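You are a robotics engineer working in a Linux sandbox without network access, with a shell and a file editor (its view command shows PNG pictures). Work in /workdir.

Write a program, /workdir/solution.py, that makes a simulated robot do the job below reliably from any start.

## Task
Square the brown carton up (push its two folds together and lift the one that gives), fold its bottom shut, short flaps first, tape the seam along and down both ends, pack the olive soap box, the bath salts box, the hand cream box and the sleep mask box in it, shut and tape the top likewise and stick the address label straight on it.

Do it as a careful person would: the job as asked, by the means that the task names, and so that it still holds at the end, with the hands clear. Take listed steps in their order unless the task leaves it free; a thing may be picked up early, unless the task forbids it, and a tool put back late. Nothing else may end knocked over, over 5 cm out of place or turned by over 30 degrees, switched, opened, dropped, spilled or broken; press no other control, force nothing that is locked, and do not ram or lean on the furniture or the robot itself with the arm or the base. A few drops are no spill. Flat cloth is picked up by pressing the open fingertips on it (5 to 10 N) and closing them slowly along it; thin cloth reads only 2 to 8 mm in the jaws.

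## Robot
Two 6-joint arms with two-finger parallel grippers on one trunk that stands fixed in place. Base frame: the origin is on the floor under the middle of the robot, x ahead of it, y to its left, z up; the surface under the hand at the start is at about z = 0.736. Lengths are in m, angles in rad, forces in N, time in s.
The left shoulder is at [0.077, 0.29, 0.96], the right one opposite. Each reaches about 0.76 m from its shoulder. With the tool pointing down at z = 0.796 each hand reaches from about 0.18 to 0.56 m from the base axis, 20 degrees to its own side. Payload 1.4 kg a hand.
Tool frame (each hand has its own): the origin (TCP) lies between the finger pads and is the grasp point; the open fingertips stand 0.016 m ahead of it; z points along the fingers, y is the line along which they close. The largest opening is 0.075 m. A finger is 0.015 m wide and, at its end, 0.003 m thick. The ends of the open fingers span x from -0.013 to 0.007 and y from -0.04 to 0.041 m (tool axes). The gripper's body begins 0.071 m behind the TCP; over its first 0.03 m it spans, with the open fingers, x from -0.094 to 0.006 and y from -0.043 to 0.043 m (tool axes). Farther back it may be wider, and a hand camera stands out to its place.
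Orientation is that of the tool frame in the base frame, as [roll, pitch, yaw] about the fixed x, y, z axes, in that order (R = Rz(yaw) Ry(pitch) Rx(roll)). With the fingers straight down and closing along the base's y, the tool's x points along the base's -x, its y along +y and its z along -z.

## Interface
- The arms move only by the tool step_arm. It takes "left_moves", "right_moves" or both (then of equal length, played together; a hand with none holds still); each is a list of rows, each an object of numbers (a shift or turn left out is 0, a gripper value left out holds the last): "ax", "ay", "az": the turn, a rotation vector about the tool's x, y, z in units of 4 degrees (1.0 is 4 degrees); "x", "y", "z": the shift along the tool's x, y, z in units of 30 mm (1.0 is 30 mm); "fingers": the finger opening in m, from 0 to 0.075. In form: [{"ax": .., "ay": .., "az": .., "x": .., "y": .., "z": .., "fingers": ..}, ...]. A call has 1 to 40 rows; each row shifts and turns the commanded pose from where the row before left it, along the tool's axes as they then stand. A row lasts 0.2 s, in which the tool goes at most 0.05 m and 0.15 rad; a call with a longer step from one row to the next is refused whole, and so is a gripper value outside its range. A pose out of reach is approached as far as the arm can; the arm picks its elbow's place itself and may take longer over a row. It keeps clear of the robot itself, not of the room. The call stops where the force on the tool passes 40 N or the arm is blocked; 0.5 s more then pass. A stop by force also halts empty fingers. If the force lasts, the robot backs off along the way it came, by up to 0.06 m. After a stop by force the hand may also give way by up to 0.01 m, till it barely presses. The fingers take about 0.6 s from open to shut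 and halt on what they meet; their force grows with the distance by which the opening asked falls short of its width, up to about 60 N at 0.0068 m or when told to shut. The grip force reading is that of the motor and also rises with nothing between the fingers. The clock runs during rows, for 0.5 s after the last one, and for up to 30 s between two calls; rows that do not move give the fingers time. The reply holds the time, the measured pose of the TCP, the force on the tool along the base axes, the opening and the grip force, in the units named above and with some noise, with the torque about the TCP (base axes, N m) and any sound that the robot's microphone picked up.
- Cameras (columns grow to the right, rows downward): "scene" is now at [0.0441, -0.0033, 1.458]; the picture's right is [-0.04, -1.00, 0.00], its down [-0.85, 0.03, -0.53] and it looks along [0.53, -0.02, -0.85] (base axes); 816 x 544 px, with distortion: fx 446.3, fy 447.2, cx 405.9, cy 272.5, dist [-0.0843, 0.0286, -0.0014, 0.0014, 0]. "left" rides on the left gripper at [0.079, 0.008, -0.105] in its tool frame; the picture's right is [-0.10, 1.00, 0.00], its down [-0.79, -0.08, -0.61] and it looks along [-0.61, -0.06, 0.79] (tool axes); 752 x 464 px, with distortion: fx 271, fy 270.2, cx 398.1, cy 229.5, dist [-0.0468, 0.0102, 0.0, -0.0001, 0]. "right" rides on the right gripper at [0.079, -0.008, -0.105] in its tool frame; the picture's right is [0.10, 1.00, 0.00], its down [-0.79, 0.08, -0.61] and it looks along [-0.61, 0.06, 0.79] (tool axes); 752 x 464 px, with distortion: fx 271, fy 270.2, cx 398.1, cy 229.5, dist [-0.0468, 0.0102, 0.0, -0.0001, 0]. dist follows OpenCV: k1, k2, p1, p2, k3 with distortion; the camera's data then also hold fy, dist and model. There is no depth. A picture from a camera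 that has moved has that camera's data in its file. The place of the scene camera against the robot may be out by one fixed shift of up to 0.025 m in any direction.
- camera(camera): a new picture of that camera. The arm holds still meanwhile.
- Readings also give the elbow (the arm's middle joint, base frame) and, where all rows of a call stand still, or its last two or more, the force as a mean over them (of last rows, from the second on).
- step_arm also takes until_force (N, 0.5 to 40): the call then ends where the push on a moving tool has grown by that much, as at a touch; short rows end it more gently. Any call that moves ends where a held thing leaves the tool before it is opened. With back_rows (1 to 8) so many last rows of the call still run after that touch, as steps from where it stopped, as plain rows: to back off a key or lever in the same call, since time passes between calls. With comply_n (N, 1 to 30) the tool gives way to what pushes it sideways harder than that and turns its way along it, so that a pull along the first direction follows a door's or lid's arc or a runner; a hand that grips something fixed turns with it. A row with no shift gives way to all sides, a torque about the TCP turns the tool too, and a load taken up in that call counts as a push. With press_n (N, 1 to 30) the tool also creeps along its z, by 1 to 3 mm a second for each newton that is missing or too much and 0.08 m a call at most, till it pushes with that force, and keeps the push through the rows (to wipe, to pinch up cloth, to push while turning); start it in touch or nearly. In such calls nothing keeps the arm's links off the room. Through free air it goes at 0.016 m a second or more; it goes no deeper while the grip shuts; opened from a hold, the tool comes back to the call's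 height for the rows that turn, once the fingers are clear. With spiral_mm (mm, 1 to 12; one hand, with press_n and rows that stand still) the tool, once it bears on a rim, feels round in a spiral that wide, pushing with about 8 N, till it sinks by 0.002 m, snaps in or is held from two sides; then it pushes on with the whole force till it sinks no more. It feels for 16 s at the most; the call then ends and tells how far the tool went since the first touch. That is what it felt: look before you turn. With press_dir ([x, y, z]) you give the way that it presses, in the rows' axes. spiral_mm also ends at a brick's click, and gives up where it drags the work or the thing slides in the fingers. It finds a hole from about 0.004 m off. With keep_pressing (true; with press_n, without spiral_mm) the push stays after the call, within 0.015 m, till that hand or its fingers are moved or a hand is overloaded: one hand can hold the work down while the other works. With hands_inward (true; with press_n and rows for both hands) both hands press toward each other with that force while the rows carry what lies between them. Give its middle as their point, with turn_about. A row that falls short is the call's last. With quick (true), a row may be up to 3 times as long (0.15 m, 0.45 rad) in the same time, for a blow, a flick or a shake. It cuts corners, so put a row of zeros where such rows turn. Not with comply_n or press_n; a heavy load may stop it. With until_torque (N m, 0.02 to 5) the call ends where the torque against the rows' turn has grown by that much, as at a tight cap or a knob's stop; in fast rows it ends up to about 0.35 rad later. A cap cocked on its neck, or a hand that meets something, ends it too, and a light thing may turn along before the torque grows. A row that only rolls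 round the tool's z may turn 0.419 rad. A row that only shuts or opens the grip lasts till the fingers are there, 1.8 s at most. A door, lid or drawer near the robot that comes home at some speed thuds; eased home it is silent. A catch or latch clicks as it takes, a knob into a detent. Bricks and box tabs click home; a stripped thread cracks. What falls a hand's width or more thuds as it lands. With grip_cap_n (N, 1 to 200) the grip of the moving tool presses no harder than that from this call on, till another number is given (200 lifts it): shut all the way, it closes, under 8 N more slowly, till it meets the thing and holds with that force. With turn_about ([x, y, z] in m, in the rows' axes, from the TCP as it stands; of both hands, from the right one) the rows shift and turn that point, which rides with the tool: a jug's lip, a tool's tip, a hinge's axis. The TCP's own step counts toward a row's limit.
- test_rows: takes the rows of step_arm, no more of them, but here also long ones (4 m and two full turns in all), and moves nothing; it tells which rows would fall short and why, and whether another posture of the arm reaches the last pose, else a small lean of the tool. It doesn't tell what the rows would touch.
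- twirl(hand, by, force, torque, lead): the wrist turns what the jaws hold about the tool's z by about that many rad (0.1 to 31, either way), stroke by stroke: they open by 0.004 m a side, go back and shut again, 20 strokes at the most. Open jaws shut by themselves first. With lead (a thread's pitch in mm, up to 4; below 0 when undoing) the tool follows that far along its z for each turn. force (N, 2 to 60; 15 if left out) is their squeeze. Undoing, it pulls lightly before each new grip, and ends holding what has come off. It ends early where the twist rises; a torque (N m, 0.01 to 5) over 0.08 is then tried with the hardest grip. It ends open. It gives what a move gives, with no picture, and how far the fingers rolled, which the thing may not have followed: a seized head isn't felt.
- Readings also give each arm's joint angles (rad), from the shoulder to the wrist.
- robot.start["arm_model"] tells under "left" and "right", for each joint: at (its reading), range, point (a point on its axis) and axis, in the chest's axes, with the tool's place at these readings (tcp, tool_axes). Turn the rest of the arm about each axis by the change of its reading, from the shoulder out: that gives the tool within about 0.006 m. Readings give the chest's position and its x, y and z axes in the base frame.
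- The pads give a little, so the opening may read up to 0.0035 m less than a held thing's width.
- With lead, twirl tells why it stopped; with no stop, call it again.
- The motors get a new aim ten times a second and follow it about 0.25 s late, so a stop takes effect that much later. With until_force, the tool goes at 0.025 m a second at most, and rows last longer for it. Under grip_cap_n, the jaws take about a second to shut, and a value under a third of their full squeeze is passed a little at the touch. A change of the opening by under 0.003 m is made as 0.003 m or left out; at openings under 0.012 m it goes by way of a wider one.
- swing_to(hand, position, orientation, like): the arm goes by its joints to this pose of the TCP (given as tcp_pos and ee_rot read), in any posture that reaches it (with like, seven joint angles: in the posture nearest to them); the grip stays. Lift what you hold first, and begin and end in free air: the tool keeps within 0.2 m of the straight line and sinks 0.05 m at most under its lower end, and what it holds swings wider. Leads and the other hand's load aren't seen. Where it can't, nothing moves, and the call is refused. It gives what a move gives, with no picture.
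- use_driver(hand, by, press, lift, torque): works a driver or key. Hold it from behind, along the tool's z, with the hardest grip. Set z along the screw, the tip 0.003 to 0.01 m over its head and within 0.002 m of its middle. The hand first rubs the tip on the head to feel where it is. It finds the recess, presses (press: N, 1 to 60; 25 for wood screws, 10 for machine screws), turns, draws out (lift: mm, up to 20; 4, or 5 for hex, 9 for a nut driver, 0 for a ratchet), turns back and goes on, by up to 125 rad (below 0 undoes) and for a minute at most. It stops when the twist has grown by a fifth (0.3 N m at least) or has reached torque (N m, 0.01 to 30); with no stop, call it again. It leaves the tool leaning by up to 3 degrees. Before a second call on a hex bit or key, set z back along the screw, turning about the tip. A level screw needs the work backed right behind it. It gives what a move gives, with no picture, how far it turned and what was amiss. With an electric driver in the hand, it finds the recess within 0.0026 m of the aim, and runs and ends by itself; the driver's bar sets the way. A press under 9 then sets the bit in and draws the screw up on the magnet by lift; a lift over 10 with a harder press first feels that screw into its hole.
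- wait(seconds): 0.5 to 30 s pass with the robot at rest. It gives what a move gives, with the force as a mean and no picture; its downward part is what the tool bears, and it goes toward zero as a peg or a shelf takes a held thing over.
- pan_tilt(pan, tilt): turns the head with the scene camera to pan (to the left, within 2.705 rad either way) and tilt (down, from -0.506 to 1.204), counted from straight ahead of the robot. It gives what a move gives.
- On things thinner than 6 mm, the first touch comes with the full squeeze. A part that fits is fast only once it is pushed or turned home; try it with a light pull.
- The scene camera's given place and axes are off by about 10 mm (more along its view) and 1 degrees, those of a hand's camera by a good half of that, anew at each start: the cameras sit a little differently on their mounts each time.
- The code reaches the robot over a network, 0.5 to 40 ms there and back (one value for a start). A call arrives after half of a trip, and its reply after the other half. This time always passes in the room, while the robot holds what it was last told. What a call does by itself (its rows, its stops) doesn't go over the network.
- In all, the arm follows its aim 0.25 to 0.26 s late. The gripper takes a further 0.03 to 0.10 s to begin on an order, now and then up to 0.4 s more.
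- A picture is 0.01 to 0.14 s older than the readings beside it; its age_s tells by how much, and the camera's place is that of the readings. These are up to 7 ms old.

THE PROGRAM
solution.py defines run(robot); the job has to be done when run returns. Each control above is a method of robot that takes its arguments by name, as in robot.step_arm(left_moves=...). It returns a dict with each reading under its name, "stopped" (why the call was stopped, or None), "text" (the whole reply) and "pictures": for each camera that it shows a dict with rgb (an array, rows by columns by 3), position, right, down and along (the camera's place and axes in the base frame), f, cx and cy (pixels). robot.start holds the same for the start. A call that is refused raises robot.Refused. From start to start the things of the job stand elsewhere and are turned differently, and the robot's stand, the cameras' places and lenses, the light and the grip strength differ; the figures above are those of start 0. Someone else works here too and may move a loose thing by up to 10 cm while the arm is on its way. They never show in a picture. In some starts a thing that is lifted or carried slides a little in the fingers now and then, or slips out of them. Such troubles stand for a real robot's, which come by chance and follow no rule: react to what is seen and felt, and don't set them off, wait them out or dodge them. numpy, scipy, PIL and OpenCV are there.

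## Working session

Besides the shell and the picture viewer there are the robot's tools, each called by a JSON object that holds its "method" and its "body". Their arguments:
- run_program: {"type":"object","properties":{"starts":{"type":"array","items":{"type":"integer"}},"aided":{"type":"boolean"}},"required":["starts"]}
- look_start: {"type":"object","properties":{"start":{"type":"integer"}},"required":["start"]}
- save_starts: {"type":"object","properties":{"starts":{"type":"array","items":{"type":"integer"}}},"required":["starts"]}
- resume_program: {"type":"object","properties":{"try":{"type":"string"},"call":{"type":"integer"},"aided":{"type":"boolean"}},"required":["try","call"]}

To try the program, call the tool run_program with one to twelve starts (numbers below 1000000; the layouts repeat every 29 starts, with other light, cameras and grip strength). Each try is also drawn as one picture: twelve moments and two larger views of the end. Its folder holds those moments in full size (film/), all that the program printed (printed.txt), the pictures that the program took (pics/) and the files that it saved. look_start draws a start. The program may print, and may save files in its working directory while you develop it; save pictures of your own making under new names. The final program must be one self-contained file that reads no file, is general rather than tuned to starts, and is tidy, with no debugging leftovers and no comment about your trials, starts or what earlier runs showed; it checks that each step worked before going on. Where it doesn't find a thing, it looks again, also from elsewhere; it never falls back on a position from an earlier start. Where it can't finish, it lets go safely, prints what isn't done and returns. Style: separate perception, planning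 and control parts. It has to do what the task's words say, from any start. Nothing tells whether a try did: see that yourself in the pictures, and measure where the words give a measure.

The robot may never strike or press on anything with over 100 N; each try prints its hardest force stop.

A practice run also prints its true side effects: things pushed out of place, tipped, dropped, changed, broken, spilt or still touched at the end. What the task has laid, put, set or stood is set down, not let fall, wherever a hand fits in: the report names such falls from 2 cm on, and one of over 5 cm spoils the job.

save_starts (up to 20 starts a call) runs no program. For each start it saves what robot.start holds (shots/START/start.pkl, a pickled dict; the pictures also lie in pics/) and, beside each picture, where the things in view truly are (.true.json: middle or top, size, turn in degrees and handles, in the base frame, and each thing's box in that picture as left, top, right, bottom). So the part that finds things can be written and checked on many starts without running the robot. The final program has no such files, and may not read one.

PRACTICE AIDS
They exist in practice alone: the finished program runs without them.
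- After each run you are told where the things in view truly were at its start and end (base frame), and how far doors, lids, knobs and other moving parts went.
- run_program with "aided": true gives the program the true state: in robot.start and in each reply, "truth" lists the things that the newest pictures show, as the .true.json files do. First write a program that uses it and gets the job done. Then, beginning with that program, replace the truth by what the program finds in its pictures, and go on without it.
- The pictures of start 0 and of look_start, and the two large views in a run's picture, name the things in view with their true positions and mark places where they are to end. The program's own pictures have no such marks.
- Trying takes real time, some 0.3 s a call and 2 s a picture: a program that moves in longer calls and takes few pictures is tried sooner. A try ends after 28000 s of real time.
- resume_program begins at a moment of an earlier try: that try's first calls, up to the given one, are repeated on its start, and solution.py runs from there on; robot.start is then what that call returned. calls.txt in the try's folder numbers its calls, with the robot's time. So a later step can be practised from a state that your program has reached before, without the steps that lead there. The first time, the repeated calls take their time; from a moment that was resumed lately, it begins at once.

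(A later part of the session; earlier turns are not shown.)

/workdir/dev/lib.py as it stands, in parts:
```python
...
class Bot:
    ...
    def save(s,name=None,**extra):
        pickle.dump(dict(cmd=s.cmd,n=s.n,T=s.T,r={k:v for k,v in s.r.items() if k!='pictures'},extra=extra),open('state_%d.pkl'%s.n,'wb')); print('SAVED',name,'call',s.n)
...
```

```bash
cd /workdir; cat src/05_things.py; cat runs/134_start336/pics/410_scene.json; echo; ls runs/134_start336/pics | sed -n 1,40p | tr '\n' ' '; echo; cat runs/134_start336/pics/411_*.json; cat dev/build.py; cat dev/lint.py; cat dev/sub.py
```

```text
# ======================================================================================
# The things' models
# ======================================================================================

LONG, SHORT, BOARD = 0.22, 0.16, 0.004        # the carton's inner length and width, its board
FLAP = 0.081
LONG_HINGE, SHORT_HINGE = 0.0505, 0.0465      # from the middle of the walls to the flaps' creases
INSET = 0.003                                 # of a flap's side from its wall's corner
NEAR, RIGHT, FAR, LEFT = range(4)             # the walls of the standing carton
ENDS, SIDES = (LEFT, RIGHT), (NEAR, FAR)
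END_WALL, SIDE_WALL = dict(zip(HANDS, ENDS)), dict(zip(HANDS, SIDES))
UPPER, LOWER = range(2)
SQUARE = np.pi / 2
FLAT_HALF = vec((LONG + SHORT) / 2, LONG_HINGE + FLAP, 0.007)
END, TOP = LONG / 2 + BOARD, LONG_HINGE + BOARD / 2   # the outer faces of the shut carton, from its middle


class Carton:
    """Four hinged walls round the z axis, the long ones along x, with a flap at either end of each.

    `angle` is that of the near left corner. A flap is at 0 in line with its wall and at SQUARE when shut."""

    def __init__(self, pose, angle=SQUARE, flaps=None):
        self.pose, self.angle, self._walls, self._panels = pose, angle, {}, None
        self.flaps = np.zeros((2, 4)) if flaps is None else np.array(flaps, float)

    def wall(self, wall):
        """A wall's frame: in the middle of its board, x along it, y inward and z along the carton's axis."""
        if wall not in self._walls:
            slant = vec(np.cos(self.angle), np.sin(self.angle), 0.0)
            middle = (-SHORT * slant, LONG * X, SHORT * slant, -LONG * X)[wall] / 2
            R = rot_z(np.pi * (wall // 2) + self.angle * (wall % 2))
            self._walls[wall] = compose(self.pose, (middle - BOARD / 2 * R[:, 1], R))
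        return self._walls[wall]

    def flap(self, wall, end=UPPER, angle=None):
        """A flap's frame: in the middle of its crease, x along that, y inward and z to its free edge."""
        angle = self.flaps[end, wall] if angle is None else angle
        R = rot_y(np.pi * end)
        return compose(self.wall(wall), ((LONG_HINGE, SHORT_HINGE)[wall % 2] * R[:, 2], R @ rot_x(-angle)))

    def panels(self, but=()):
        """The walls, the upper flaps and the lower flaps, as boxes: pose and half sizes. `but` leaves out upper flaps."""
        if not self._panels:
            halves = [vec((LONG, SHORT)[wall % 2] / 2, BOARD / 2, (LONG_HINGE, SHORT_HINGE)[wall % 2]) for wall in range(4)]
            self._panels = [(self.wall(wall), halves[wall]) for wall in range(4)] + [
                (backed(self.flap(wall, end), -FLAP / 2), vec(halves[wall][0] - INSET, BOARD / 2, FLAP / 2))
                for end in (UPPER, LOWER) for wall in range(4)]
        return [panel for index, panel in enumerate(self._panels) if index - 4 not in but]

    def bounds(self):
        """The box round it all."""
        points = local(self.pose, np.vstack([corners(panel) for panel in self.panels()]))
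        return (place(self.pose, (points.max(0) + points.min(0)) / 2), self.pose[1]), np.ptp(points, axis=0) / 2

    def footing(self, height):
        """The level pose under its middle."""
        return vec(*self.pose[0][:2], height), rot_z(heading(self.pose[1][:, 0]))

    def stands(self):
        return self.pose[1][2, 2] > 0.9

    def shut(self, end):
        return self.flaps[end, list(SIDES)].min() > rad(78)

    def at(self, pose):
        return Carton(pose, self.angle, self.flaps)

    def moved(self, source, target):
        """The carton moved so that a frame that is fixed to it comes from one pose to another."""
        return self.at(compose(target, compose(invert(source), self.pose)))

    def folded(self, walls, degrees):
        """The carton with some upper flaps at other angles."""
        flaps = self.flaps.copy()
        flaps[UPPER, list(walls)] = rad(degrees)
        return Carton(self.pose, self.angle, flaps)

    def inverted(self):
        """The same carton, described with its other end as the upper one."""
        return Carton((self.pose[0], self.pose[1] @ rot_x(np.pi)), np.pi - self.angle, self.flaps[::-1, [FAR, RIGHT, NEAR, LEFT]])


def lying(flat, angle):
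    """The carton opened by an angle from flat, still on the same long wall."""
    return Carton(compose(flat, (vec(np.cos(angle) - 1, 0.0, np.sin(angle)) * SHORT / 2 + BOARD * UP, rot_x(SQUARE))), angle)


def flat_of(carton):
    """The pose that the lying carton has when it is flat."""
    R = rot_z(heading(carton.pose[1][:, 0]))
    return carton.wall(NEAR)[0] + R @ (SHORT / 2, 0.0, -BOARD / 2), R


def ways_to_rest(carton, height, righted):
    """How else the carton may have come to rest at its place. On its flaps it has the same outline as on its bottom, once `righted`."""
    spot = carton.footing(height)
    standing = Carton(above(spot, LONG_HINGE + FLAP))
    if not (carton.shut(UPPER) or carton.shut(LOWER)):
        return [lying(spot, rad(angle)) for angle in (2, 26, 60)] + [Carton(standing.pose, rad(angle)) for angle in (55, 82)]
    standing = standing.folded(range(4), 90)
    return [*(standing.at(compose(spot, ((SHORT / 2 + BOARD) * UP, rot_x(roll)))) for roll in (-SQUARE, SQUARE)[:1 + righted]),
            standing.inverted().at(above(spot, TOP)) if righted else standing]


CORNERS = np.array(list(itertools.product((-1.0, 1.0), repeat=3)))
GOODS = ("olive soap box", "bath salts box", "hand cream box", "sleep mask box")
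USUAL_HALF = dict(zip(GOODS, np.array([(75, 48, 30), (70, 45, 40), (85, 34, 30), (75, 50, 26)]) / 2000))
LABEL_HALF = vec(0.057, 0.038, 0.0)           # x along the label, from its free end to its feeder
FEEDER = (vec(0.026, 0.0, -0.0375), np.eye(3)), vec(0.059, 0.06, 0.0375)


def corners(box):
    return place(box[0], CORNERS * box[1])


def stacked(boxes):
    return tuple(np.array(part) for part in zip(*[(pose[0], pose[1], half) for pose, half in boxes]))


def within_frame(pose, boxes):
    """Boxes given in a pose's frame, in the outer frame."""
    return [(compose(pose, own), half) for own, half in boxes]


def drum(x, y, radius, *heights):
    angles = np.linspace(0, 2 * np.pi, 16, endpoint=False)
    return np.array([(x + radius * np.cos(a), y + radius * np.sin(a), z) for z in heights for a in angles])


# The tape gun: x from its handle to its roller, z along the roll's axis and up when it lies on its plate.
GUN_HEIGHT, GUN_WEIGHT = 0.029, 4.3
ROLL, ROLLER, GUN_CENTRE = vec(0.04, 0.01, 0.0), vec(0.141, -0.05, 0.0), vec(0.026, 0.0, -0.01)
HANDLE = (vec(-0.09, -0.018, 0.0), np.eye(3)), vec(0.063, 0.011, 0.015)
GUN_BOXES = [HANDLE, ((ROLL, np.eye(3)), vec(0.048, 0.048, 0.029)), ((vec(0.115, -0.035, 0.0), rot_z(-0.5)), vec(0.042, 0.018, 0.029))]
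GUN_ROOM = (vec(0.0, -0.02, 0.0), np.eye(3)), vec(0.16, 0.085, GUN_HEIGHT)
GUN_BALLS = np.array([(x, -0.018, 0.0, 0.018) for x in (-0.14, -0.115, -0.09, -0.04)]
                     + [(0.04 + 0.028 * np.cos(a), 0.01 + 0.028 * np.sin(a), 0.0, 0.029) for a in np.arange(6) * np.pi / 3]
                     + [(x, y, z, 0.015) for x, y in ((0.141, -0.05), (0.11, -0.033)) for z in (-0.014, 0.014)])
GUN_FEET = drum(0.03, 0.0, 0.05, 0.0)[::4]
GUN_PARTS = {"handle": corners(HANDLE), "roll": drum(0.04, 0.01, 0.0527, -0.024, 0.024), "hub": drum(0.04, 0.01, 0.036, 0.024),
             "plate": np.array([(x, y, -GUN_HEIGHT) for x, y in ((-0.037, -0.033), (0.145, -0.052), (0.072, 0.024), (-0.037, 0.024))]),
             "roll beside plate": drum(0.04, 0.01, 0.0527, -0.024)[1:8]}
GUN_RESTS = ((np.eye(3), GUN_HEIGHT), (rot_x(np.pi), GUN_HEIGHT),      # how it may rest, with the height of its roll: on a side or an edge
             (rot_y(-0.36) @ rot_x(-SQUARE), 0.053), (rot_y(-0.11) @ rot_x(SQUARE), 0.061))
ABOUT_HANDLE = 2 * HANDLE[0][0] * Y, rot_x(np.pi)      # the half turn that leaves the handle where it is


def on_edge(gun):
    return abs(gun[1][2, 2]) < 0.5
{"position": [0.0437, -0.0181, 1.4592], "right": [-0.1988, -0.98, 0.0], "down": [-0.8239, 0.1671, -0.5415], "along": [0.5307, -0.1077, -0.8407], "f": 339.8, "cx": 405.9, "cy": 272.5, "fy": 340.5, "dist": [-0.0843, 0.0286, -0.0014, 0.0014, 0], "model": "radial", "age_s": 0.076}
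000_left.json 000_left.png 000_right.json 000_right.png 000_scene.json 000_scene.png 006_scene.json 006_scene.png 009_left.json 009_left.png 011_left.json 011_left.png 013_left.json 013_left.png 016_left.json 016_left.png 018_left.json 018_left.png 020_left.json 020_left.png 023_left.json 023_left.png 025_left.json 025_left.png 028_left.json 028_left.png 030_left.json 030_left.png 033_left.json 033_left.png 037_right.json 037_right.png 040_right.json 040_right.png 042_right.json 042_right.png 044_right.json 044_right.png 047_right.json 047_right.png 
{"position": [0.4161, 0.3363, 1.2532], "right": [0.3889, -0.159, 0.9075], "down": [-0.9213, -0.0596, 0.3844], "along": [-0.007, -0.9855, -0.1696], "f": 271.0, "cx": 398.1, "cy": 229.5, "fy": 270.2, "dist": [-0.0468, 0.0102, 0.0, -0.0001, 0], "model": "radial", "age_s": 0.084}import glob
def source(): return ''.join(open(f).read() for f in sorted(glob.glob('/workdir/src/*.py')))
if __name__=='__main__': open('/workdir/solution.py','w').write(source())
"undefined and unused names in the sources"
import ast,builtins,re,symtable,sys
sys.path.insert(0,'/workdir/dev')
from build import source
s=source();top=symtable.symtable(s,'solution','exec');defined={x.get_name() for x in top.get_symbols() if x.is_assigned() or x.is_imported() or x.is_namespace()}
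def walk(t):
    for x in t.get_symbols():
        if x.is_global() and x.is_referenced() and x.get_name() not in defined and not hasattr(builtins,x.get_name()): print('UNDEFINED',x.get_name(),'in',t.get_name())
    for c in t.get_children(): walk(c)
walk(top)
T=ast.parse(s);used={n.id for n in ast.walk(T) if isinstance(n,ast.Name) and isinstance(n.ctx,ast.Load)}|{n.attr for n in ast.walk(T) if isinstance(n,ast.Attribute)}|{n.value for n in ast.walk(T) if isinstance(n,ast.Constant)}
names=defined|{f.name for c in T.body if isinstance(c,ast.ClassDef) for f in c.body if isinstance(f,ast.FunctionDef)}
u=sorted(n for n in names-used if not n.startswith('__') and n!='run')
if u: print('unused',u)
def sub(f,a,b):
    import glob
    f=glob.glob('/workdir/src/%s*'%f)[0] if '/' not in f else f
    s=open(f).read();assert a in s,(f,a);open(f,'w').write(s.replace(a,b))
def between(f,a,b,new):
    import glob
    f=glob.glob('/workdir/src/%s*'%f)[0] if '/' not in f else f
    s=open(f).read();i=s.index(a);j=s.index(b,i+1) if b else len(s);open(f,'w').write(s[:i]+new+s[j:])
```

```bash
cd /workdir; cmp solution.py keep/solution_134.py && echo same; cat src/20_pictures.py; ls -t tmp/*.py | head -20; ls runs | tail -15
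```

```text
same


# ======================================================================================
# Perception: colours, the table and what stands on it
# ======================================================================================

def sample(image, pixels):
    """An image's values at pixels of any shape."""
    flat = np.clip(np.reshape(pixels, (-1, 2)), -10, 1e4).astype(np.float32)
    padded = np.zeros((len(flat) // 256 * 256 + 256, 2), np.float32)
    padded[:len(flat)] = flat
    values = cv2.remap(image, padded.reshape(-1, 256, 2), None, cv2.INTER_LINEAR, borderValue=0)
    return values.reshape((-1,) + image.shape[2:])[:len(flat)].reshape(np.shape(pixels)[:-1] + image.shape[2:])


def log_colours(view, blur=0.7):
    return np.log(cv2.GaussianBlur(view.rgb.astype(np.float32), (0, 0), blur) + 6)


def shades(view, blur=0.9):
    """Brightness, warmth and greenness of each pixel, on a log scale, so that a colour cast only shifts them."""
    return log_colours(view, blur) @ np.float32([(1 / 3, 1, -0.5), (1 / 3, 0, 1), (1 / 3, -1, -0.5)])


def within(values, low, high, soft):
    """1 between two bounds and 0 outside, with slopes that wide."""
    return np.clip(np.minimum(values - low, high - values) / soft + 0.5, 0, 1).astype(np.float32)


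def coarse_rays(view):
    """The rays through every fourth pixel of a picture."""
    rows, columns = view.rgb.shape[:2]
    rays = view.rays(np.stack(np.meshgrid(np.arange(1.5, columns, 4), np.arange(1.5, rows, 4)), -1))
    return rays / norm(rays, axis=-1, keepdims=True)


def unhidden(view):
    """1 where a picture shows the room and not the arms."""
    rays = coarse_rays(view)
    mask = np.ones(rays.shape[:2], np.float32)
    for hand, (centres, radii) in view.balls.items():
        first = len(hand_balls(0)) if hand == view.name else 0
        to = centres[first:] - view.pose[0]
        mask *= (np.float32(rays) @ np.float32(to.T) < np.sqrt(np.maximum(np.sum(to ** 2, 1) - (radii[first:] + 0.006) ** 2, 0))).all(-1)
    mask = cv2.resize(mask, view.rgb.shape[1::-1], interpolation=cv2.INTER_NEAREST)
    if view.name != "scene":
        pose, width = view.hands[view.name], view.widths[view.name]
        body = [(x, y, z) for x in (-0.09, 0.004) for y in (-0.05, 0.05) for z in (-0.09, -0.066)]
        parts = [body] + [[(x, s * (width / 2 + y), z) for x, y, z in (
            (0.012, -0.005, 0.022), (0.012, 0.011, 0.022), (0.0, 0.042, -0.06), (0.0, -0.005, -0.07),
            (-0.08, -0.005, -0.07), (-0.015, -0.005, 0.016))] for s in (-1, 1)]
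        for part in parts:
            corners = np.clip(view.project(place(pose, part)), -2000, 2000).astype(np.int32)
            cv2.fillConvexPoly(mask, cv2.convexHull(corners), 0)
    mask[:3] = mask[-3:] = mask[:, :3] = mask[:, -3:] = 0
    return mask


def plan_grid(pitch, height):
    """Points of a level grid over all that the arms reach."""
    x, y = np.meshgrid(np.arange(0.1, 1.0, pitch), np.arange(-1.0, 0.7, pitch), indexing="ij")
    return np.stack([x, y, np.full_like(x, height)], -1)


def coolest_common(values):
    """Of some shades, the coolest that is common: that of the table top."""
    bins = np.arange(-1.5, 1.5, 0.02)
    counts = ndimage.gaussian_filter1d(np.histogram(values[:, 1], bins)[0].astype(float), 2)
    peaks = (counts == ndimage.maximum_filter1d(counts, 5)) & (counts > 0.25 * counts.max())
    return np.median(values[np.abs(values[:, 1] - bins[peaks.argmax()]) < 0.1], 0)


class Picture:
    """A view with its shades counted from that of the table, which shows at some of the points `bare`, much as `usual`.

    In pale light, print counts as yellow if it is clearly more so than the carton's board."""

    def __init__(self, view, bare, usual=None, board_yellow=np.inf):
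        self.view, self.open, self.least_yellow = view, unhidden(view), min(board_yellow + 0.11, 0.335)
        values = self.shown(shades(view), bare)
        values = values if usual is None else values[(np.abs(values - usual) < (0.3, 0.07, 0.04)).all(1)]
        self.base = coolest_common(values) if len(values) > 40 else np.zeros(3) if usual is None else usual

    def shown(self, image, points):
        """An image's values at those of some points that are in sight."""
        pixels = self.view.project(points)
        return sample(image, pixels)[sample(self.open, pixels) > 0.99]

    @lru_cache(3)
    def layers(self):
        """The three shades; they are kept for the last few pictures only, to save memory."""
        return np.moveaxis(shades(self.view) - np.float32(self.base), -1, 0).copy()

    light, warm, green = (property(lambda self, index=index: self.layers()[index]) for index in range(3))

    def table(self):
        return within(self.warm + 0.08 * self.light, -0.075, 0.07, 0.04) * within(self.green, -0.055, 0.055, 0.04) * within(self.light, -0.7, 0.33, 0.1)

    def board(self):
        return within(self.warm, 0.42, 2.0, 0.2) * within(self.green, -0.15, 0.25, 0.1)

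    def white(self):
        return within(self.warm, 0.1, 0.4, 0.05) * within(self.green, -0.09, 0.09, 0.04) * within(self.light, 0.1, 3.0, 0.2)

    def dark(self):
        return within(self.warm, 0.05, 0.25, 0.04) * within(self.green, -0.09, 0.09, 0.04) * within(self.light, -3.0, -0.3, 0.15)

    def red(self):
        return within(self.warm, 0.5, 4.0, 0.2) * within(self.green, -2.0, -0.15, 0.1)

    def orange(self):
        return within(self.warm, 0.88, 4.0, 0.15) * within(self.green, -0.15, 2.0, 0.1)

    def yellow(self):
        return self.green + 0.25 * self.warm + 0.2 * np.clip(self.light, 0, 0.3)

    def print_of(self, name):
        """1 where the main colour of one of the goods shows."""
        warm, green = self.warm, self.green
        margins = ((green - 0.12, green - 0.33 * warm - 0.02),
                   (-0.11 - green, 0.3 - warm, -green + 0.5 * warm - 0.05),
                   (self.yellow() - self.least_yellow, green - 0.41 * warm + 0.27, 0.33 * warm - green),
                   (-0.1 - warm, green - 0.5 * warm + 0.03))[GOODS.index(name)]
        return within(np.min(margins, 0), 0.0, 9.0, 0.03)


class Table:
    """The table top's height and outline, and the room that is taken by whatever stands on it."""

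    CELL, LEVELS = 0.01, 30

    def __init__(self, picture, height):
        self.height, self.cells = height, plan_grid(self.CELL, height)
        seen = sample(picture.table() * picture.open, picture.view.project(self.cells)) > 0.5
        labels, _ = ndimage.label(ndimage.binary_opening(seen, np.ones((3, 3))))
        sizes = np.bincount(labels.ravel(), minlength=2)
        sizes[0] = 0
        top = (sizes > max(150, sizes.max() / 8))[labels]
        if not top.any():
            raise Unfinished("the table is not in sight")
        self.bare = self.cells[top]
        self.outline = ConvexHull(self.bare[:, :2]).equations
        self.carve([picture])

    def inset(self, points):
        """How far inside the table's outline points are."""
        return -(np.asarray(points)[..., :2] @ self.outline[:, :2].T + self.outline[:, 2]).max(-1)

    def carve(self, pictures, known=()):
        """Find the room taken by things other than the known boxes.

        Wherever a camera sees through to the table or to a low known thing nothing is, and nothing floats above that."""
        behind = np.maximum.accumulate(self.inset(self.cells) > 0.03, 0)
        for pose, half in known:
            behind &= (np.abs(local(pose, self.cells)) - half)[..., :2].max(-1) > 0.015
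        points = self.cells[behind][:, None] + np.outer(np.arange(self.LEVELS) + 0.8, self.CELL * UP)
        empty = np.zeros(points.shape[:2], bool)
        for picture in pictures:
            clear, low = np.float32(picture.table() > 0.5), 0 * picture.open
            for pose, half in known:
                if half[2] < 0.025 and local(picture.view.pose, corners((pose, half)))[:, 2].min() > 0.03:
                    cv2.fillConvexPoly(low, cv2.convexHull(np.int32(picture.view.project(corners((pose, half + 0.006))))), 1)
            pixels = picture.view.project(points)
            empty |= sample(cv2.erode(clear * picture.open, np.ones((5, 5))), pixels) > 0.5
            empty[:, 7:] |= sample(cv2.erode((clear + low) * picture.open, np.ones((5, 5))), pixels[:, 7:]) > 0.5
        self.heights = np.zeros(behind.shape, int)
        self.heights[behind] = np.minimum.accumulate(~empty, 1).sum(1)
        self.heights = ndimage.grey_opening(self.heights, (2, 2))
        air = np.arange(self.LEVELS + 12) >= self.heights[..., None]
        self.distances = (ndimage.distance_transform_edt(air) - ndimage.distance_transform_edt(~air) - air) * self.CELL

    def clearance(self, points):
        """How far points are from the unknown things."""
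        return ndimage.map_coordinates(self.distances, ((points - self.cells[0, 0]) / self.CELL - 0.8 * UP).T, order=1, mode="nearest")
tmp/p.py
tmp/w7.py
tmp/e.py
tmp/w6.py
tmp/w5.py
tmp/w2.py
tmp/w4.py
tmp/w3.py
tmp/w1.py
tmp/l3.py
tmp/l4.py
tmp/l2.py
tmp/d2.py
tmp/d1.py
tmp/k2.py
tmp/c7.py
tmp/c6.py
tmp/c5.py
tmp/c4.py
tmp/c3.py
133_start330
133_start332
133_start477
134_start334
134_start335
134_start336
134_start337
134_start338
134_start339
134_start340
134_start341
134_start342
134_start343
134_start344
134_start506
```

```bash
cd /workdir; python3 - <<'E'
from PIL import Image
import glob
d='runs/134_start336/pics/'
fs=[glob.glob(d+'%03d_*.png'%k)[0] for k in (410,411,412,538)]
print(fs)
M=Image.new('RGB',(1632,1088))
for k,f in enumerate(fs): M.paste(Image.open(f).convert('RGB'),((k%2)*816,(k//2)*544))
M.save('tmp/m1.png')
E
```

```text
['runs/134_start336/pics/410_scene.png', 'runs/134_start336/pics/411_left.png', 'runs/134_start336/pics/412_right.png', 'runs/134_start336/pics/538_scene.png']
```

View /workdir/tmp/m1.png

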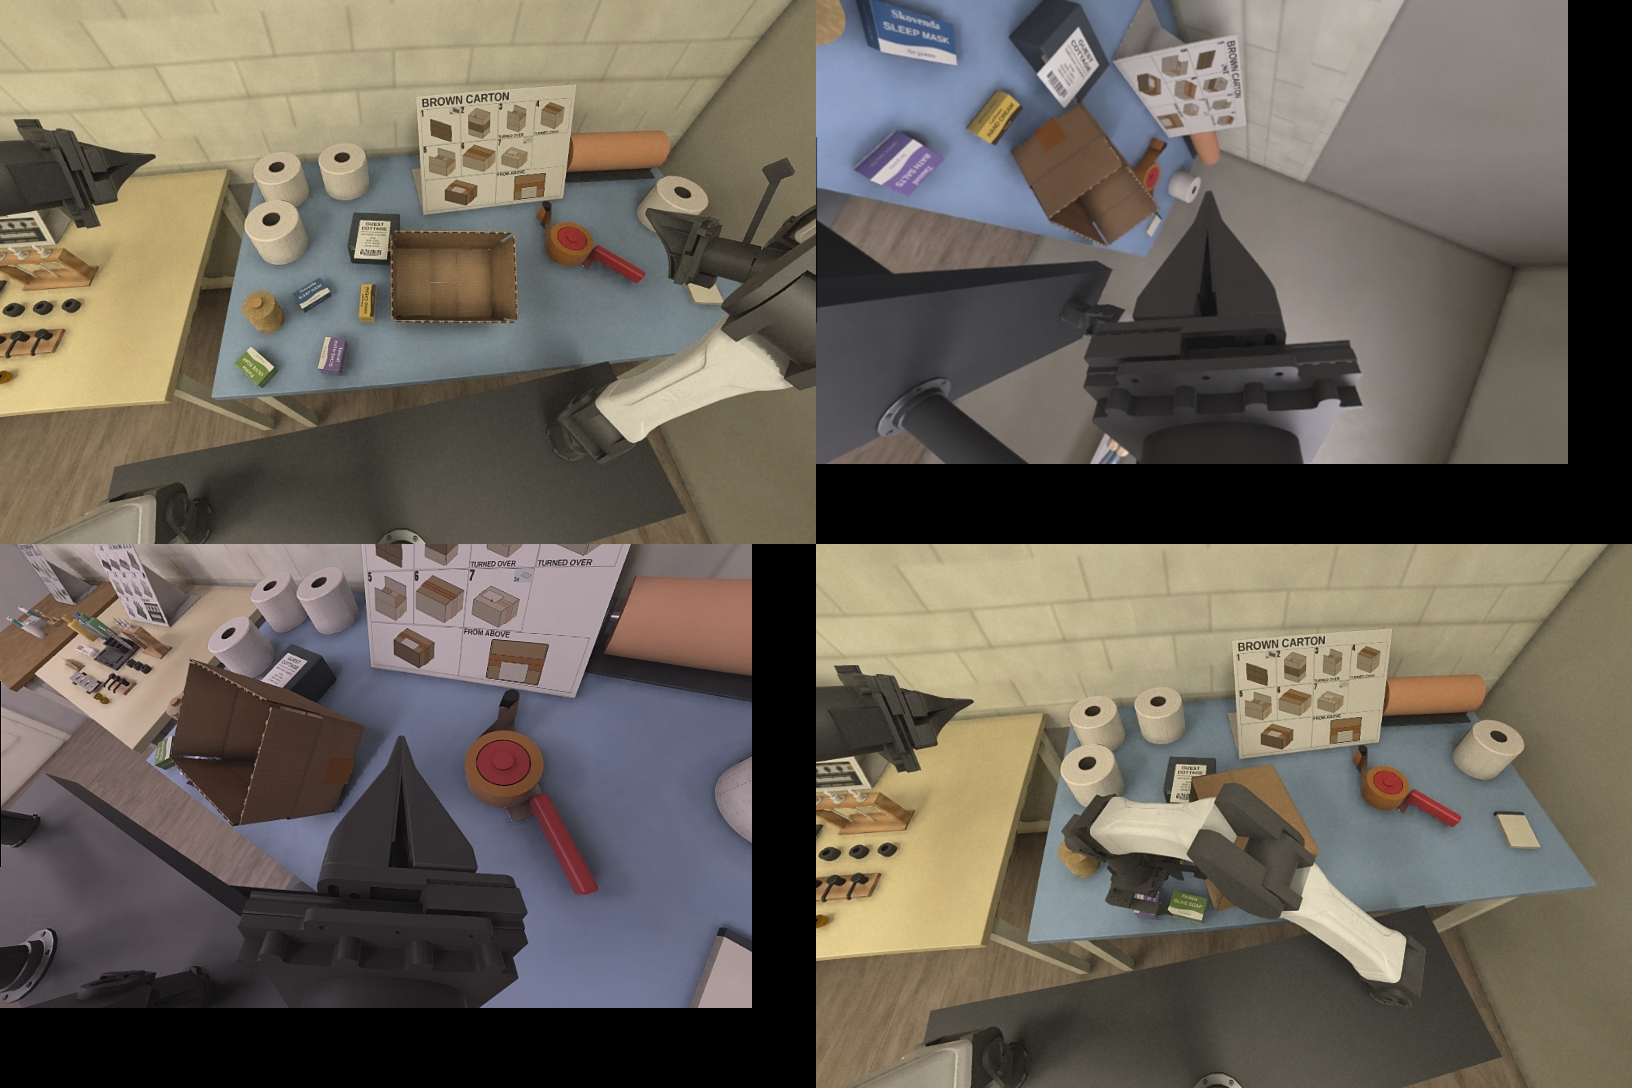

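```bash
cd /workdir; for f in w7 w6 w5 w2; do echo "#### $f"; cat tmp/$f.py; done; grep -n "class View" -A32 src/*.py | cut -d- -f3- | head -60; grep -n "def look" -A28 src/10_control.py; grep -n "def set_upright" -B45 -A28 src/60_moves.py
```

```text
#### w7
import sys;sys.path.insert(0,'/workdir/tmp')
from w5 import *
Senses.board_yellow=dict.fromkeys(CAMERAS,np.inf)
def one(run):
    J,V,P,T=survey(run);o=run;n=GOODS[2];tp=vec(*T[n]['centre'])[:2]
    flat=find_flat_carton(P[-1],J.table);d=rundir(run)
    def show(): return ' '.join(('T' if norm(tp-p)<.02 else 'f')+'%.2f'%q for p,q in Q)
    E=[loadview(f) for f in sorted(glob.glob(d+'/view_*.pkl'))[-3:]]
    for new in (0,1):
        J.senses.board_yellow=dict.fromkeys(CAMERAS,np.inf)
        if new: J.senses.usual=dict.fromkeys(CAMERAS);J.senses.learn_colours(V,flat)
        P=[J.senses.picture(v) for v in V];Q.clear();b=sol.find_goods(n,P,J.table);o+=' | '+show()+(' e%.1f'%(1000*norm(b[0][0][:2]-tp)) if b else '')
        Q.clear();sol.find_goods(n,[J.senses.picture(v) for v in E],J.table,b,False);o+=' / '+show()
    if J.gun: o+=' gun %.1f label %.1f'%(1000*apart(find_gun(P,J.table),J.gun)[0],1000*apart(find_label(P,J.table),J.label)[0])
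    print(o,flush=True)
pmap(one,['132_start%d'%s for s in (332,361,390,419,448,477)]+['133_start%d'%s for s in (477,316,321,325,328,330)])
#### w6
import sys;sys.path.insert(0,'/workdir/tmp')
from w5 import *
def one(run):
    J,V,P,T=survey(run);o=run
    from data import gauge
    flat=find_flat_carton(P[-1],J.table)
    G=place(flat,[(x,y,.011) for x in np.linspace(-.16,.16,20) for y in np.linspace(-.1,.1,14)])
    t=T[GOODS[2]];p=vec(*t['centre']);H=p+[(x,y,.012) for x in np.linspace(-.04,.04,25) for y in np.linspace(-.04,.04,25)]
    for cam in CAMERAS:
        A=[];B=[]
        for pic in P:
            if pic.view.name!=cam: continue
            L=np.dstack([pic.light,pic.warm,pic.green,pic.open])
            a=sample(L,pic.view.project(G));a=a[a[:,3]>.99]
            if len(a)>60: A.append(np.median(a[:,:3],0))
            b=sample(L,pic.view.project(H));b=b[(b[:,3]>.99)&(b[:,1]>.6)]
            if len(b)>60: B.append([*np.median(b[:,:3],0),np.median(b[:,2]+.25*b[:,1]+.2*np.clip(b[:,0],0,.3))])
        a=np.median(A,0);o+='\n   %-5s board %s i%.3f'%(cam,np.round(a,2),a[2]+.25*a[1])+(' cream %s'%np.round(np.median(B,0),3) if B else '')
    print(o,flush=True)
pmap(one,['132_start%d'%s for s in (332,361,390,419,448,477)]+['133_start%d'%s for s in (316,321,325,328,330)])
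#### w5
import sys;sys.path.insert(0,'/workdir/tmp')
from w1 import *
import aid
def survey(run):
    d=rundir(run);ok=os.path.exists(d+'/job_1.pkl');J,n,T=pickle.load(open(d+'/job_%s.pkl'%('1' if ok else 'end'),'rb'))
    F=sorted(glob.glob(d+'/view_*.pkl'));V=[]
    for f in F:
        V.append(loadview(f))
        if len(V)>1 and V[-1].name=='scene': break
    for v in V: J.rig.correct(v)
    J.table=J.senses.table=Table(J.senses.picture(V[-1]),J.table.height)
    return J,V,[J.senses.picture(v) for v in V],T
Q=[];_f=sol.fit_outline
def fo(*a,**k): r=_f(*a,**k);Q.append((np.round(r[0][:2],3).tolist(),round(float(r[1]),2)));return r
sol.fit_outline=fo
if __name__=='__main__':
  for run in ('132_start477','133_start477'):
    J,V,P,T=survey(run)
    for n in GOODS:
        Q.clear();sol.find_goods(n,P,J.table);print(run,n,np.round(T[n]['centre'],3),Q)
  n=GOODS[2];p=vec(.469,.34,J.table.height+.025);ims=[];N=[]
  S=sol.goods_sights(n,P,p)
  for k in range(3):
    for pic,ev,_ in S:
        u,v=map(int,pic.view.project(p));im=[bgr(pic.view),cv2.cvtColor(np.uint8(127+127*np.clip(ev,-1,1)),cv2.COLOR_GRAY2BGR),cv2.cvtColor(np.uint8(255*pic.print_of(n)),cv2.COLOR_GRAY2BGR)][k]
        ims.append(cv2.resize(cv2.getRectSubPix(np.ascontiguousarray(im),(120,120),(u,v)),(240,240)));N.append(pic.view.n)
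        if k==0:
            w=(slice(max(v-25,0),v+25),slice(max(u-25,0),u+25));m=pic.warm[w]>.7
            print(pic.view.n,pic.view.name,np.round(pic.base,2),m.sum(),[np.round(np.percentile(a[w][m],[25,50,75]),2).tolist() for a in (pic.light,pic.warm,pic.green)] if m.any() else '')
  mont(ims,'/workdir/tmp/m0.png',6,1,N)
#### w2
import glob,re,numpy as np
rows=[]
for f in sorted(glob.glob('runs/133*/trace.txt')):
    L=[l for l in open(f) if 'roll_over' in l]
    groups=[];cur=[]
    for l in L:
        m=re.search(r'P\[([^\]]*)\]',l);p=np.linalg.norm([float(x) for x in m.group(1).split()])
        z=re.search(r' z\[([^\]]*)\]',l)
        if p>7 and z and ' r lag' in l and ' l lag' in l:
            z=[float(x) for x in z.group(1).split()];cur.append(int(round(np.degrees(np.arctan2(np.sign(z[0])*np.hypot(z[0],z[1]),z[2])))+60)%360-60)
        elif cur: groups.append(cur);cur=[]
    groups=[g for g in groups if len(g)>=4]
    if groups: rows.append((f.split('/')[1],groups))
print(len(rows))
A=[(g[3],n,g) for n,G in rows for g in G if g[0]<30];B=[(g[3],n,g) for n,G in rows for g in G if g[0]>60]
for S in (A,B):
    S.sort();print(len(S),np.percentile([s[0] for s in S],[0,5,25,50,75,90,95,100]));[print('  ',s) for s in S]
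src/10_control.py:7:class View:
    """A picture with its camera."""

    def __init__(self, name, picture, q, give, widths):
        self.name, self.q, self.give, self.widths, self.rgb = name, q, give, widths, picture["rgb"]
        self.told = (np.array(picture["position"], float),
                     Rotation.from_matrix(np.column_stack([picture[k] for k in ("right", "down", "along")])).as_matrix())
        self.pose, self.hands, self.balls = self.told, {}, {}
        self.focal = vec(picture["f"], picture.get("fy", picture["f"]))
        self.centre = vec(picture["cx"], picture["cy"])
        self.dist = np.array(picture.get("dist", np.zeros(5)), float)

    def _distortion(self, x, y):
        k1, k2, p1, p2, k3 = self.dist
        r = np.minimum(x * x + y * y, 4.0)
        return 1 + r * (k1 + r * (k2 + r * k3)), 2 * p1 * x * y + p2 * (r + 2 * x * x), p1 * (r + 2 * y * y) + 2 * p2 * x * y

    def project(self, points, pose=None):
        P = local(pose or self.pose, points)
        depth = np.maximum(P[..., 2], 1e-3)
        x, y = P[..., 0] / depth, P[..., 1] / depth
        gain, dx, dy = self._distortion(x, y)
        return np.stack([x * gain + dx, y * gain + dy], -1) * self.focal + self.centre

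    def rays(self, pixels):
        xd, yd = np.moveaxis((np.asarray(pixels, float) - self.centre) / self.focal, -1, 0)
        x, y = xd, yd
        for _ in range(10):
            gain, dx, dy = self._distortion(x, y)
            x, y = (xd - dx) / gain, (yd - dy) / gain
        return np.stack([x, y, np.ones_like(x)], -1) @ self.pose[1].T


102:    def look(self, name="scene"):
103-        picture = self.call("camera", camera=name)["pictures"][name]
104-        view = View(name, picture, {hand: self.read_joints(hand) for hand in HANDS},
105-                    {hand: GIVE * self.torques(hand) for hand in HANDS}, {hand: self.width(hand) for hand in HANDS})
106-        self.correct(view)
107-        return view
108-
109-    def correct(self, view, hands=HANDS):
110-        """Give a view the true poses of its camera and of the hands."""
111-        for hand in hands:
112-            q = self.arm[hand].from_reading(view.q[hand]) + view.give[hand]
113-            view.hands[hand] = self.arm[hand].forward(q)
114-            if hands is HANDS:
115-                view.balls[hand] = self.arm[hand].balls(q, view.widths[hand])
116-        mount = self.mount[view.name]
117-        view.pose = compose(view.told, (mount[:3], turn(mount[3:])))
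118-        if view.name != "scene":
119-            view.pose = compose(view.hands[view.name], compose(invert(NOMINAL[view.name].forward(view.q[view.name])), view.pose))
120-
121-    def turn_head(self, pan, tilt):
122-        self.call("pan_tilt", pan=float(pan), tilt=float(tilt))
123-
124-    def wait(self, seconds):
125-        self.call("wait", seconds=float(seconds))
126-
127-    def _commands(self, hand, poses):
128-        """What to command for these true poses, with the lead that overcomes each joint's friction."""
129-        arm = self.arm[hand]
130-        before, lead, commands, leads = arm.joints(self.aim[hand]), self.lead[hand], [], []
556-    return carton, grip
557-
558-
559-# ---- Turning the carton over, and moving it
560-
561-LAYING = vec(0.0, -0.012, -0.012), (0.15, 0.165, 0.135, 0.096)       # where the carton is pinched, and how high that point goes
562-RIGHTING = vec(0.0, -0.007, -0.022), (0.117, 0.13, 0.102, 0.0745)
563-
564-
565-def roll_over(do, carton, height, point, lifts, away=1):
566-    """Pinch the carton's end walls between the closed fingertips, and roll it a quarter turn away from the robot, or toward it.
567-
568-    The pinch is a little off its centre of weight, so that it can slip only the way it is to go. To leave room for that, the hands
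569-    stop short of the quarter turn, and the table does the rest as they set it down."""
570-    R = {hand: rot_x(rad(do.choose(-10, 20, 50) + 45 * away)) @ tool(0, SIDE[hand] * do.choose(35, 50, 66), do.choose(-105, -90, -75)) for hand in HANDS}
571-
572-    def tips(pose, gap, force, down=0.0):
573-        return {hand: touching(pose, -SIDE[hand] * (END + gap) * X, pose[1] @ R[hand], SIDE[hand] * force * X - down * pose[1][2]) for hand in HANDS}
574-
575-    start = place(carton.pose, point * (1, away, 1)), rot_z(heading(carton.pose[1][:, 0]))
576-    goal = spot(do, height, -115, -88, -60)
577-    way = [compose(blend((vec(*start[0][:2], height), start[1]), goal, t), (lift * UP, rot_x(-away * rad(angle))))
578-           for t, angle, lift in zip((0.4, 1, 1, 1), (10, 45, 67, 71), lifts)]
579-    do.among(carton.panels())
580-    do.travel(0.0, **tips(start, 0.025, 0))
581-    do.see("carton", carton)
582-    do.move(0.01, **tips(start, 0, 0))
583-    do.move(0.01, **tips(start, 0, 11))
584-    do.among([])
585-    for pose in way[:-1]:
586-        do.move(0.015, **tips(pose, 0, 11, -0.5))
587-    for gap, force, down in ((0, 11, 1.5), (0, 0, 0), (0.025, 0, 0)):
588-        do.move(0.01, **tips(way[-1], gap, force, down))
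589-    carton = carton.moved(start, compose(goal, (lifts[-1] * UP, rot_x(-away * SQUARE))))
590-    do.fit_in(above(goal, 0.03), CARTON_BALLS, FEET)
591-    do.fit_in((place(carton.pose, -0.045 * UP), goal[1]), CARTON_BALLS, [(0.0, 0.05, 0.0)])
592-    return carton
593-
594-
595-def lay_down(do, carton, height):
596-    carton = roll_over(do, carton, height, *LAYING)
597-    do.ahead(roll_over, carton, height, *RIGHTING)
598-    return carton
599-
600-
601:def set_upright(do, carton, height, following):
602-    carton = roll_over(do, carton, height, *RIGHTING, -np.sign(carton.pose[1][2, 1])).inverted()
603-    do.ahead(following, carton)
604-    return carton
605-
606-
607-def shift_shut(do, carton, following):
608-    """Slide the carton, whose upper end is shut, to where a manoeuvre can follow."""
609-    goal = spot(do, carton.pose[0][2], -115, -80, -35)
610-    way = [blend(carton.pose, goal, t)[:2] for t in (1 / 3, 2 / 3, 1)]
611-    for pose in way:
612-        do.fit_in(pose, CARTON_BALLS, FEET)
613-    slide_carton(do, carton, (carton.pose, vec(END, SHORT / 2 + BOARD, TOP)), way)
614-    do.ahead(following, carton.at(goal))
615-    return carton.at(goal)
616-
617-
618-def shift_open(do, carton, following, wall):
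619-    """Take the open carton by the flap of a wall, and draw it to where a manoeuvre can follow."""
620-    hand = "left" if wall in (LEFT, NEAR) else "right"
621-    own = vec(do.choose(-0.42, -0.1, 0.3) * (LONG, SHORT)[wall % 2], 0.0, FLAP - 0.018), tool(0, do.choose(-35, 15, 75), 180 * (wall >= FAR))
622-
623-    def grip(carton):
624-        return compose(carton.flap(wall), own)
625-
626-    do.among(carton.panels())
627-    do.travel(0.04, **{hand: backed(grip(carton), 0.06)})
628-    carton = do.see("carton", carton)
629-    do.among(carton.panels())
```

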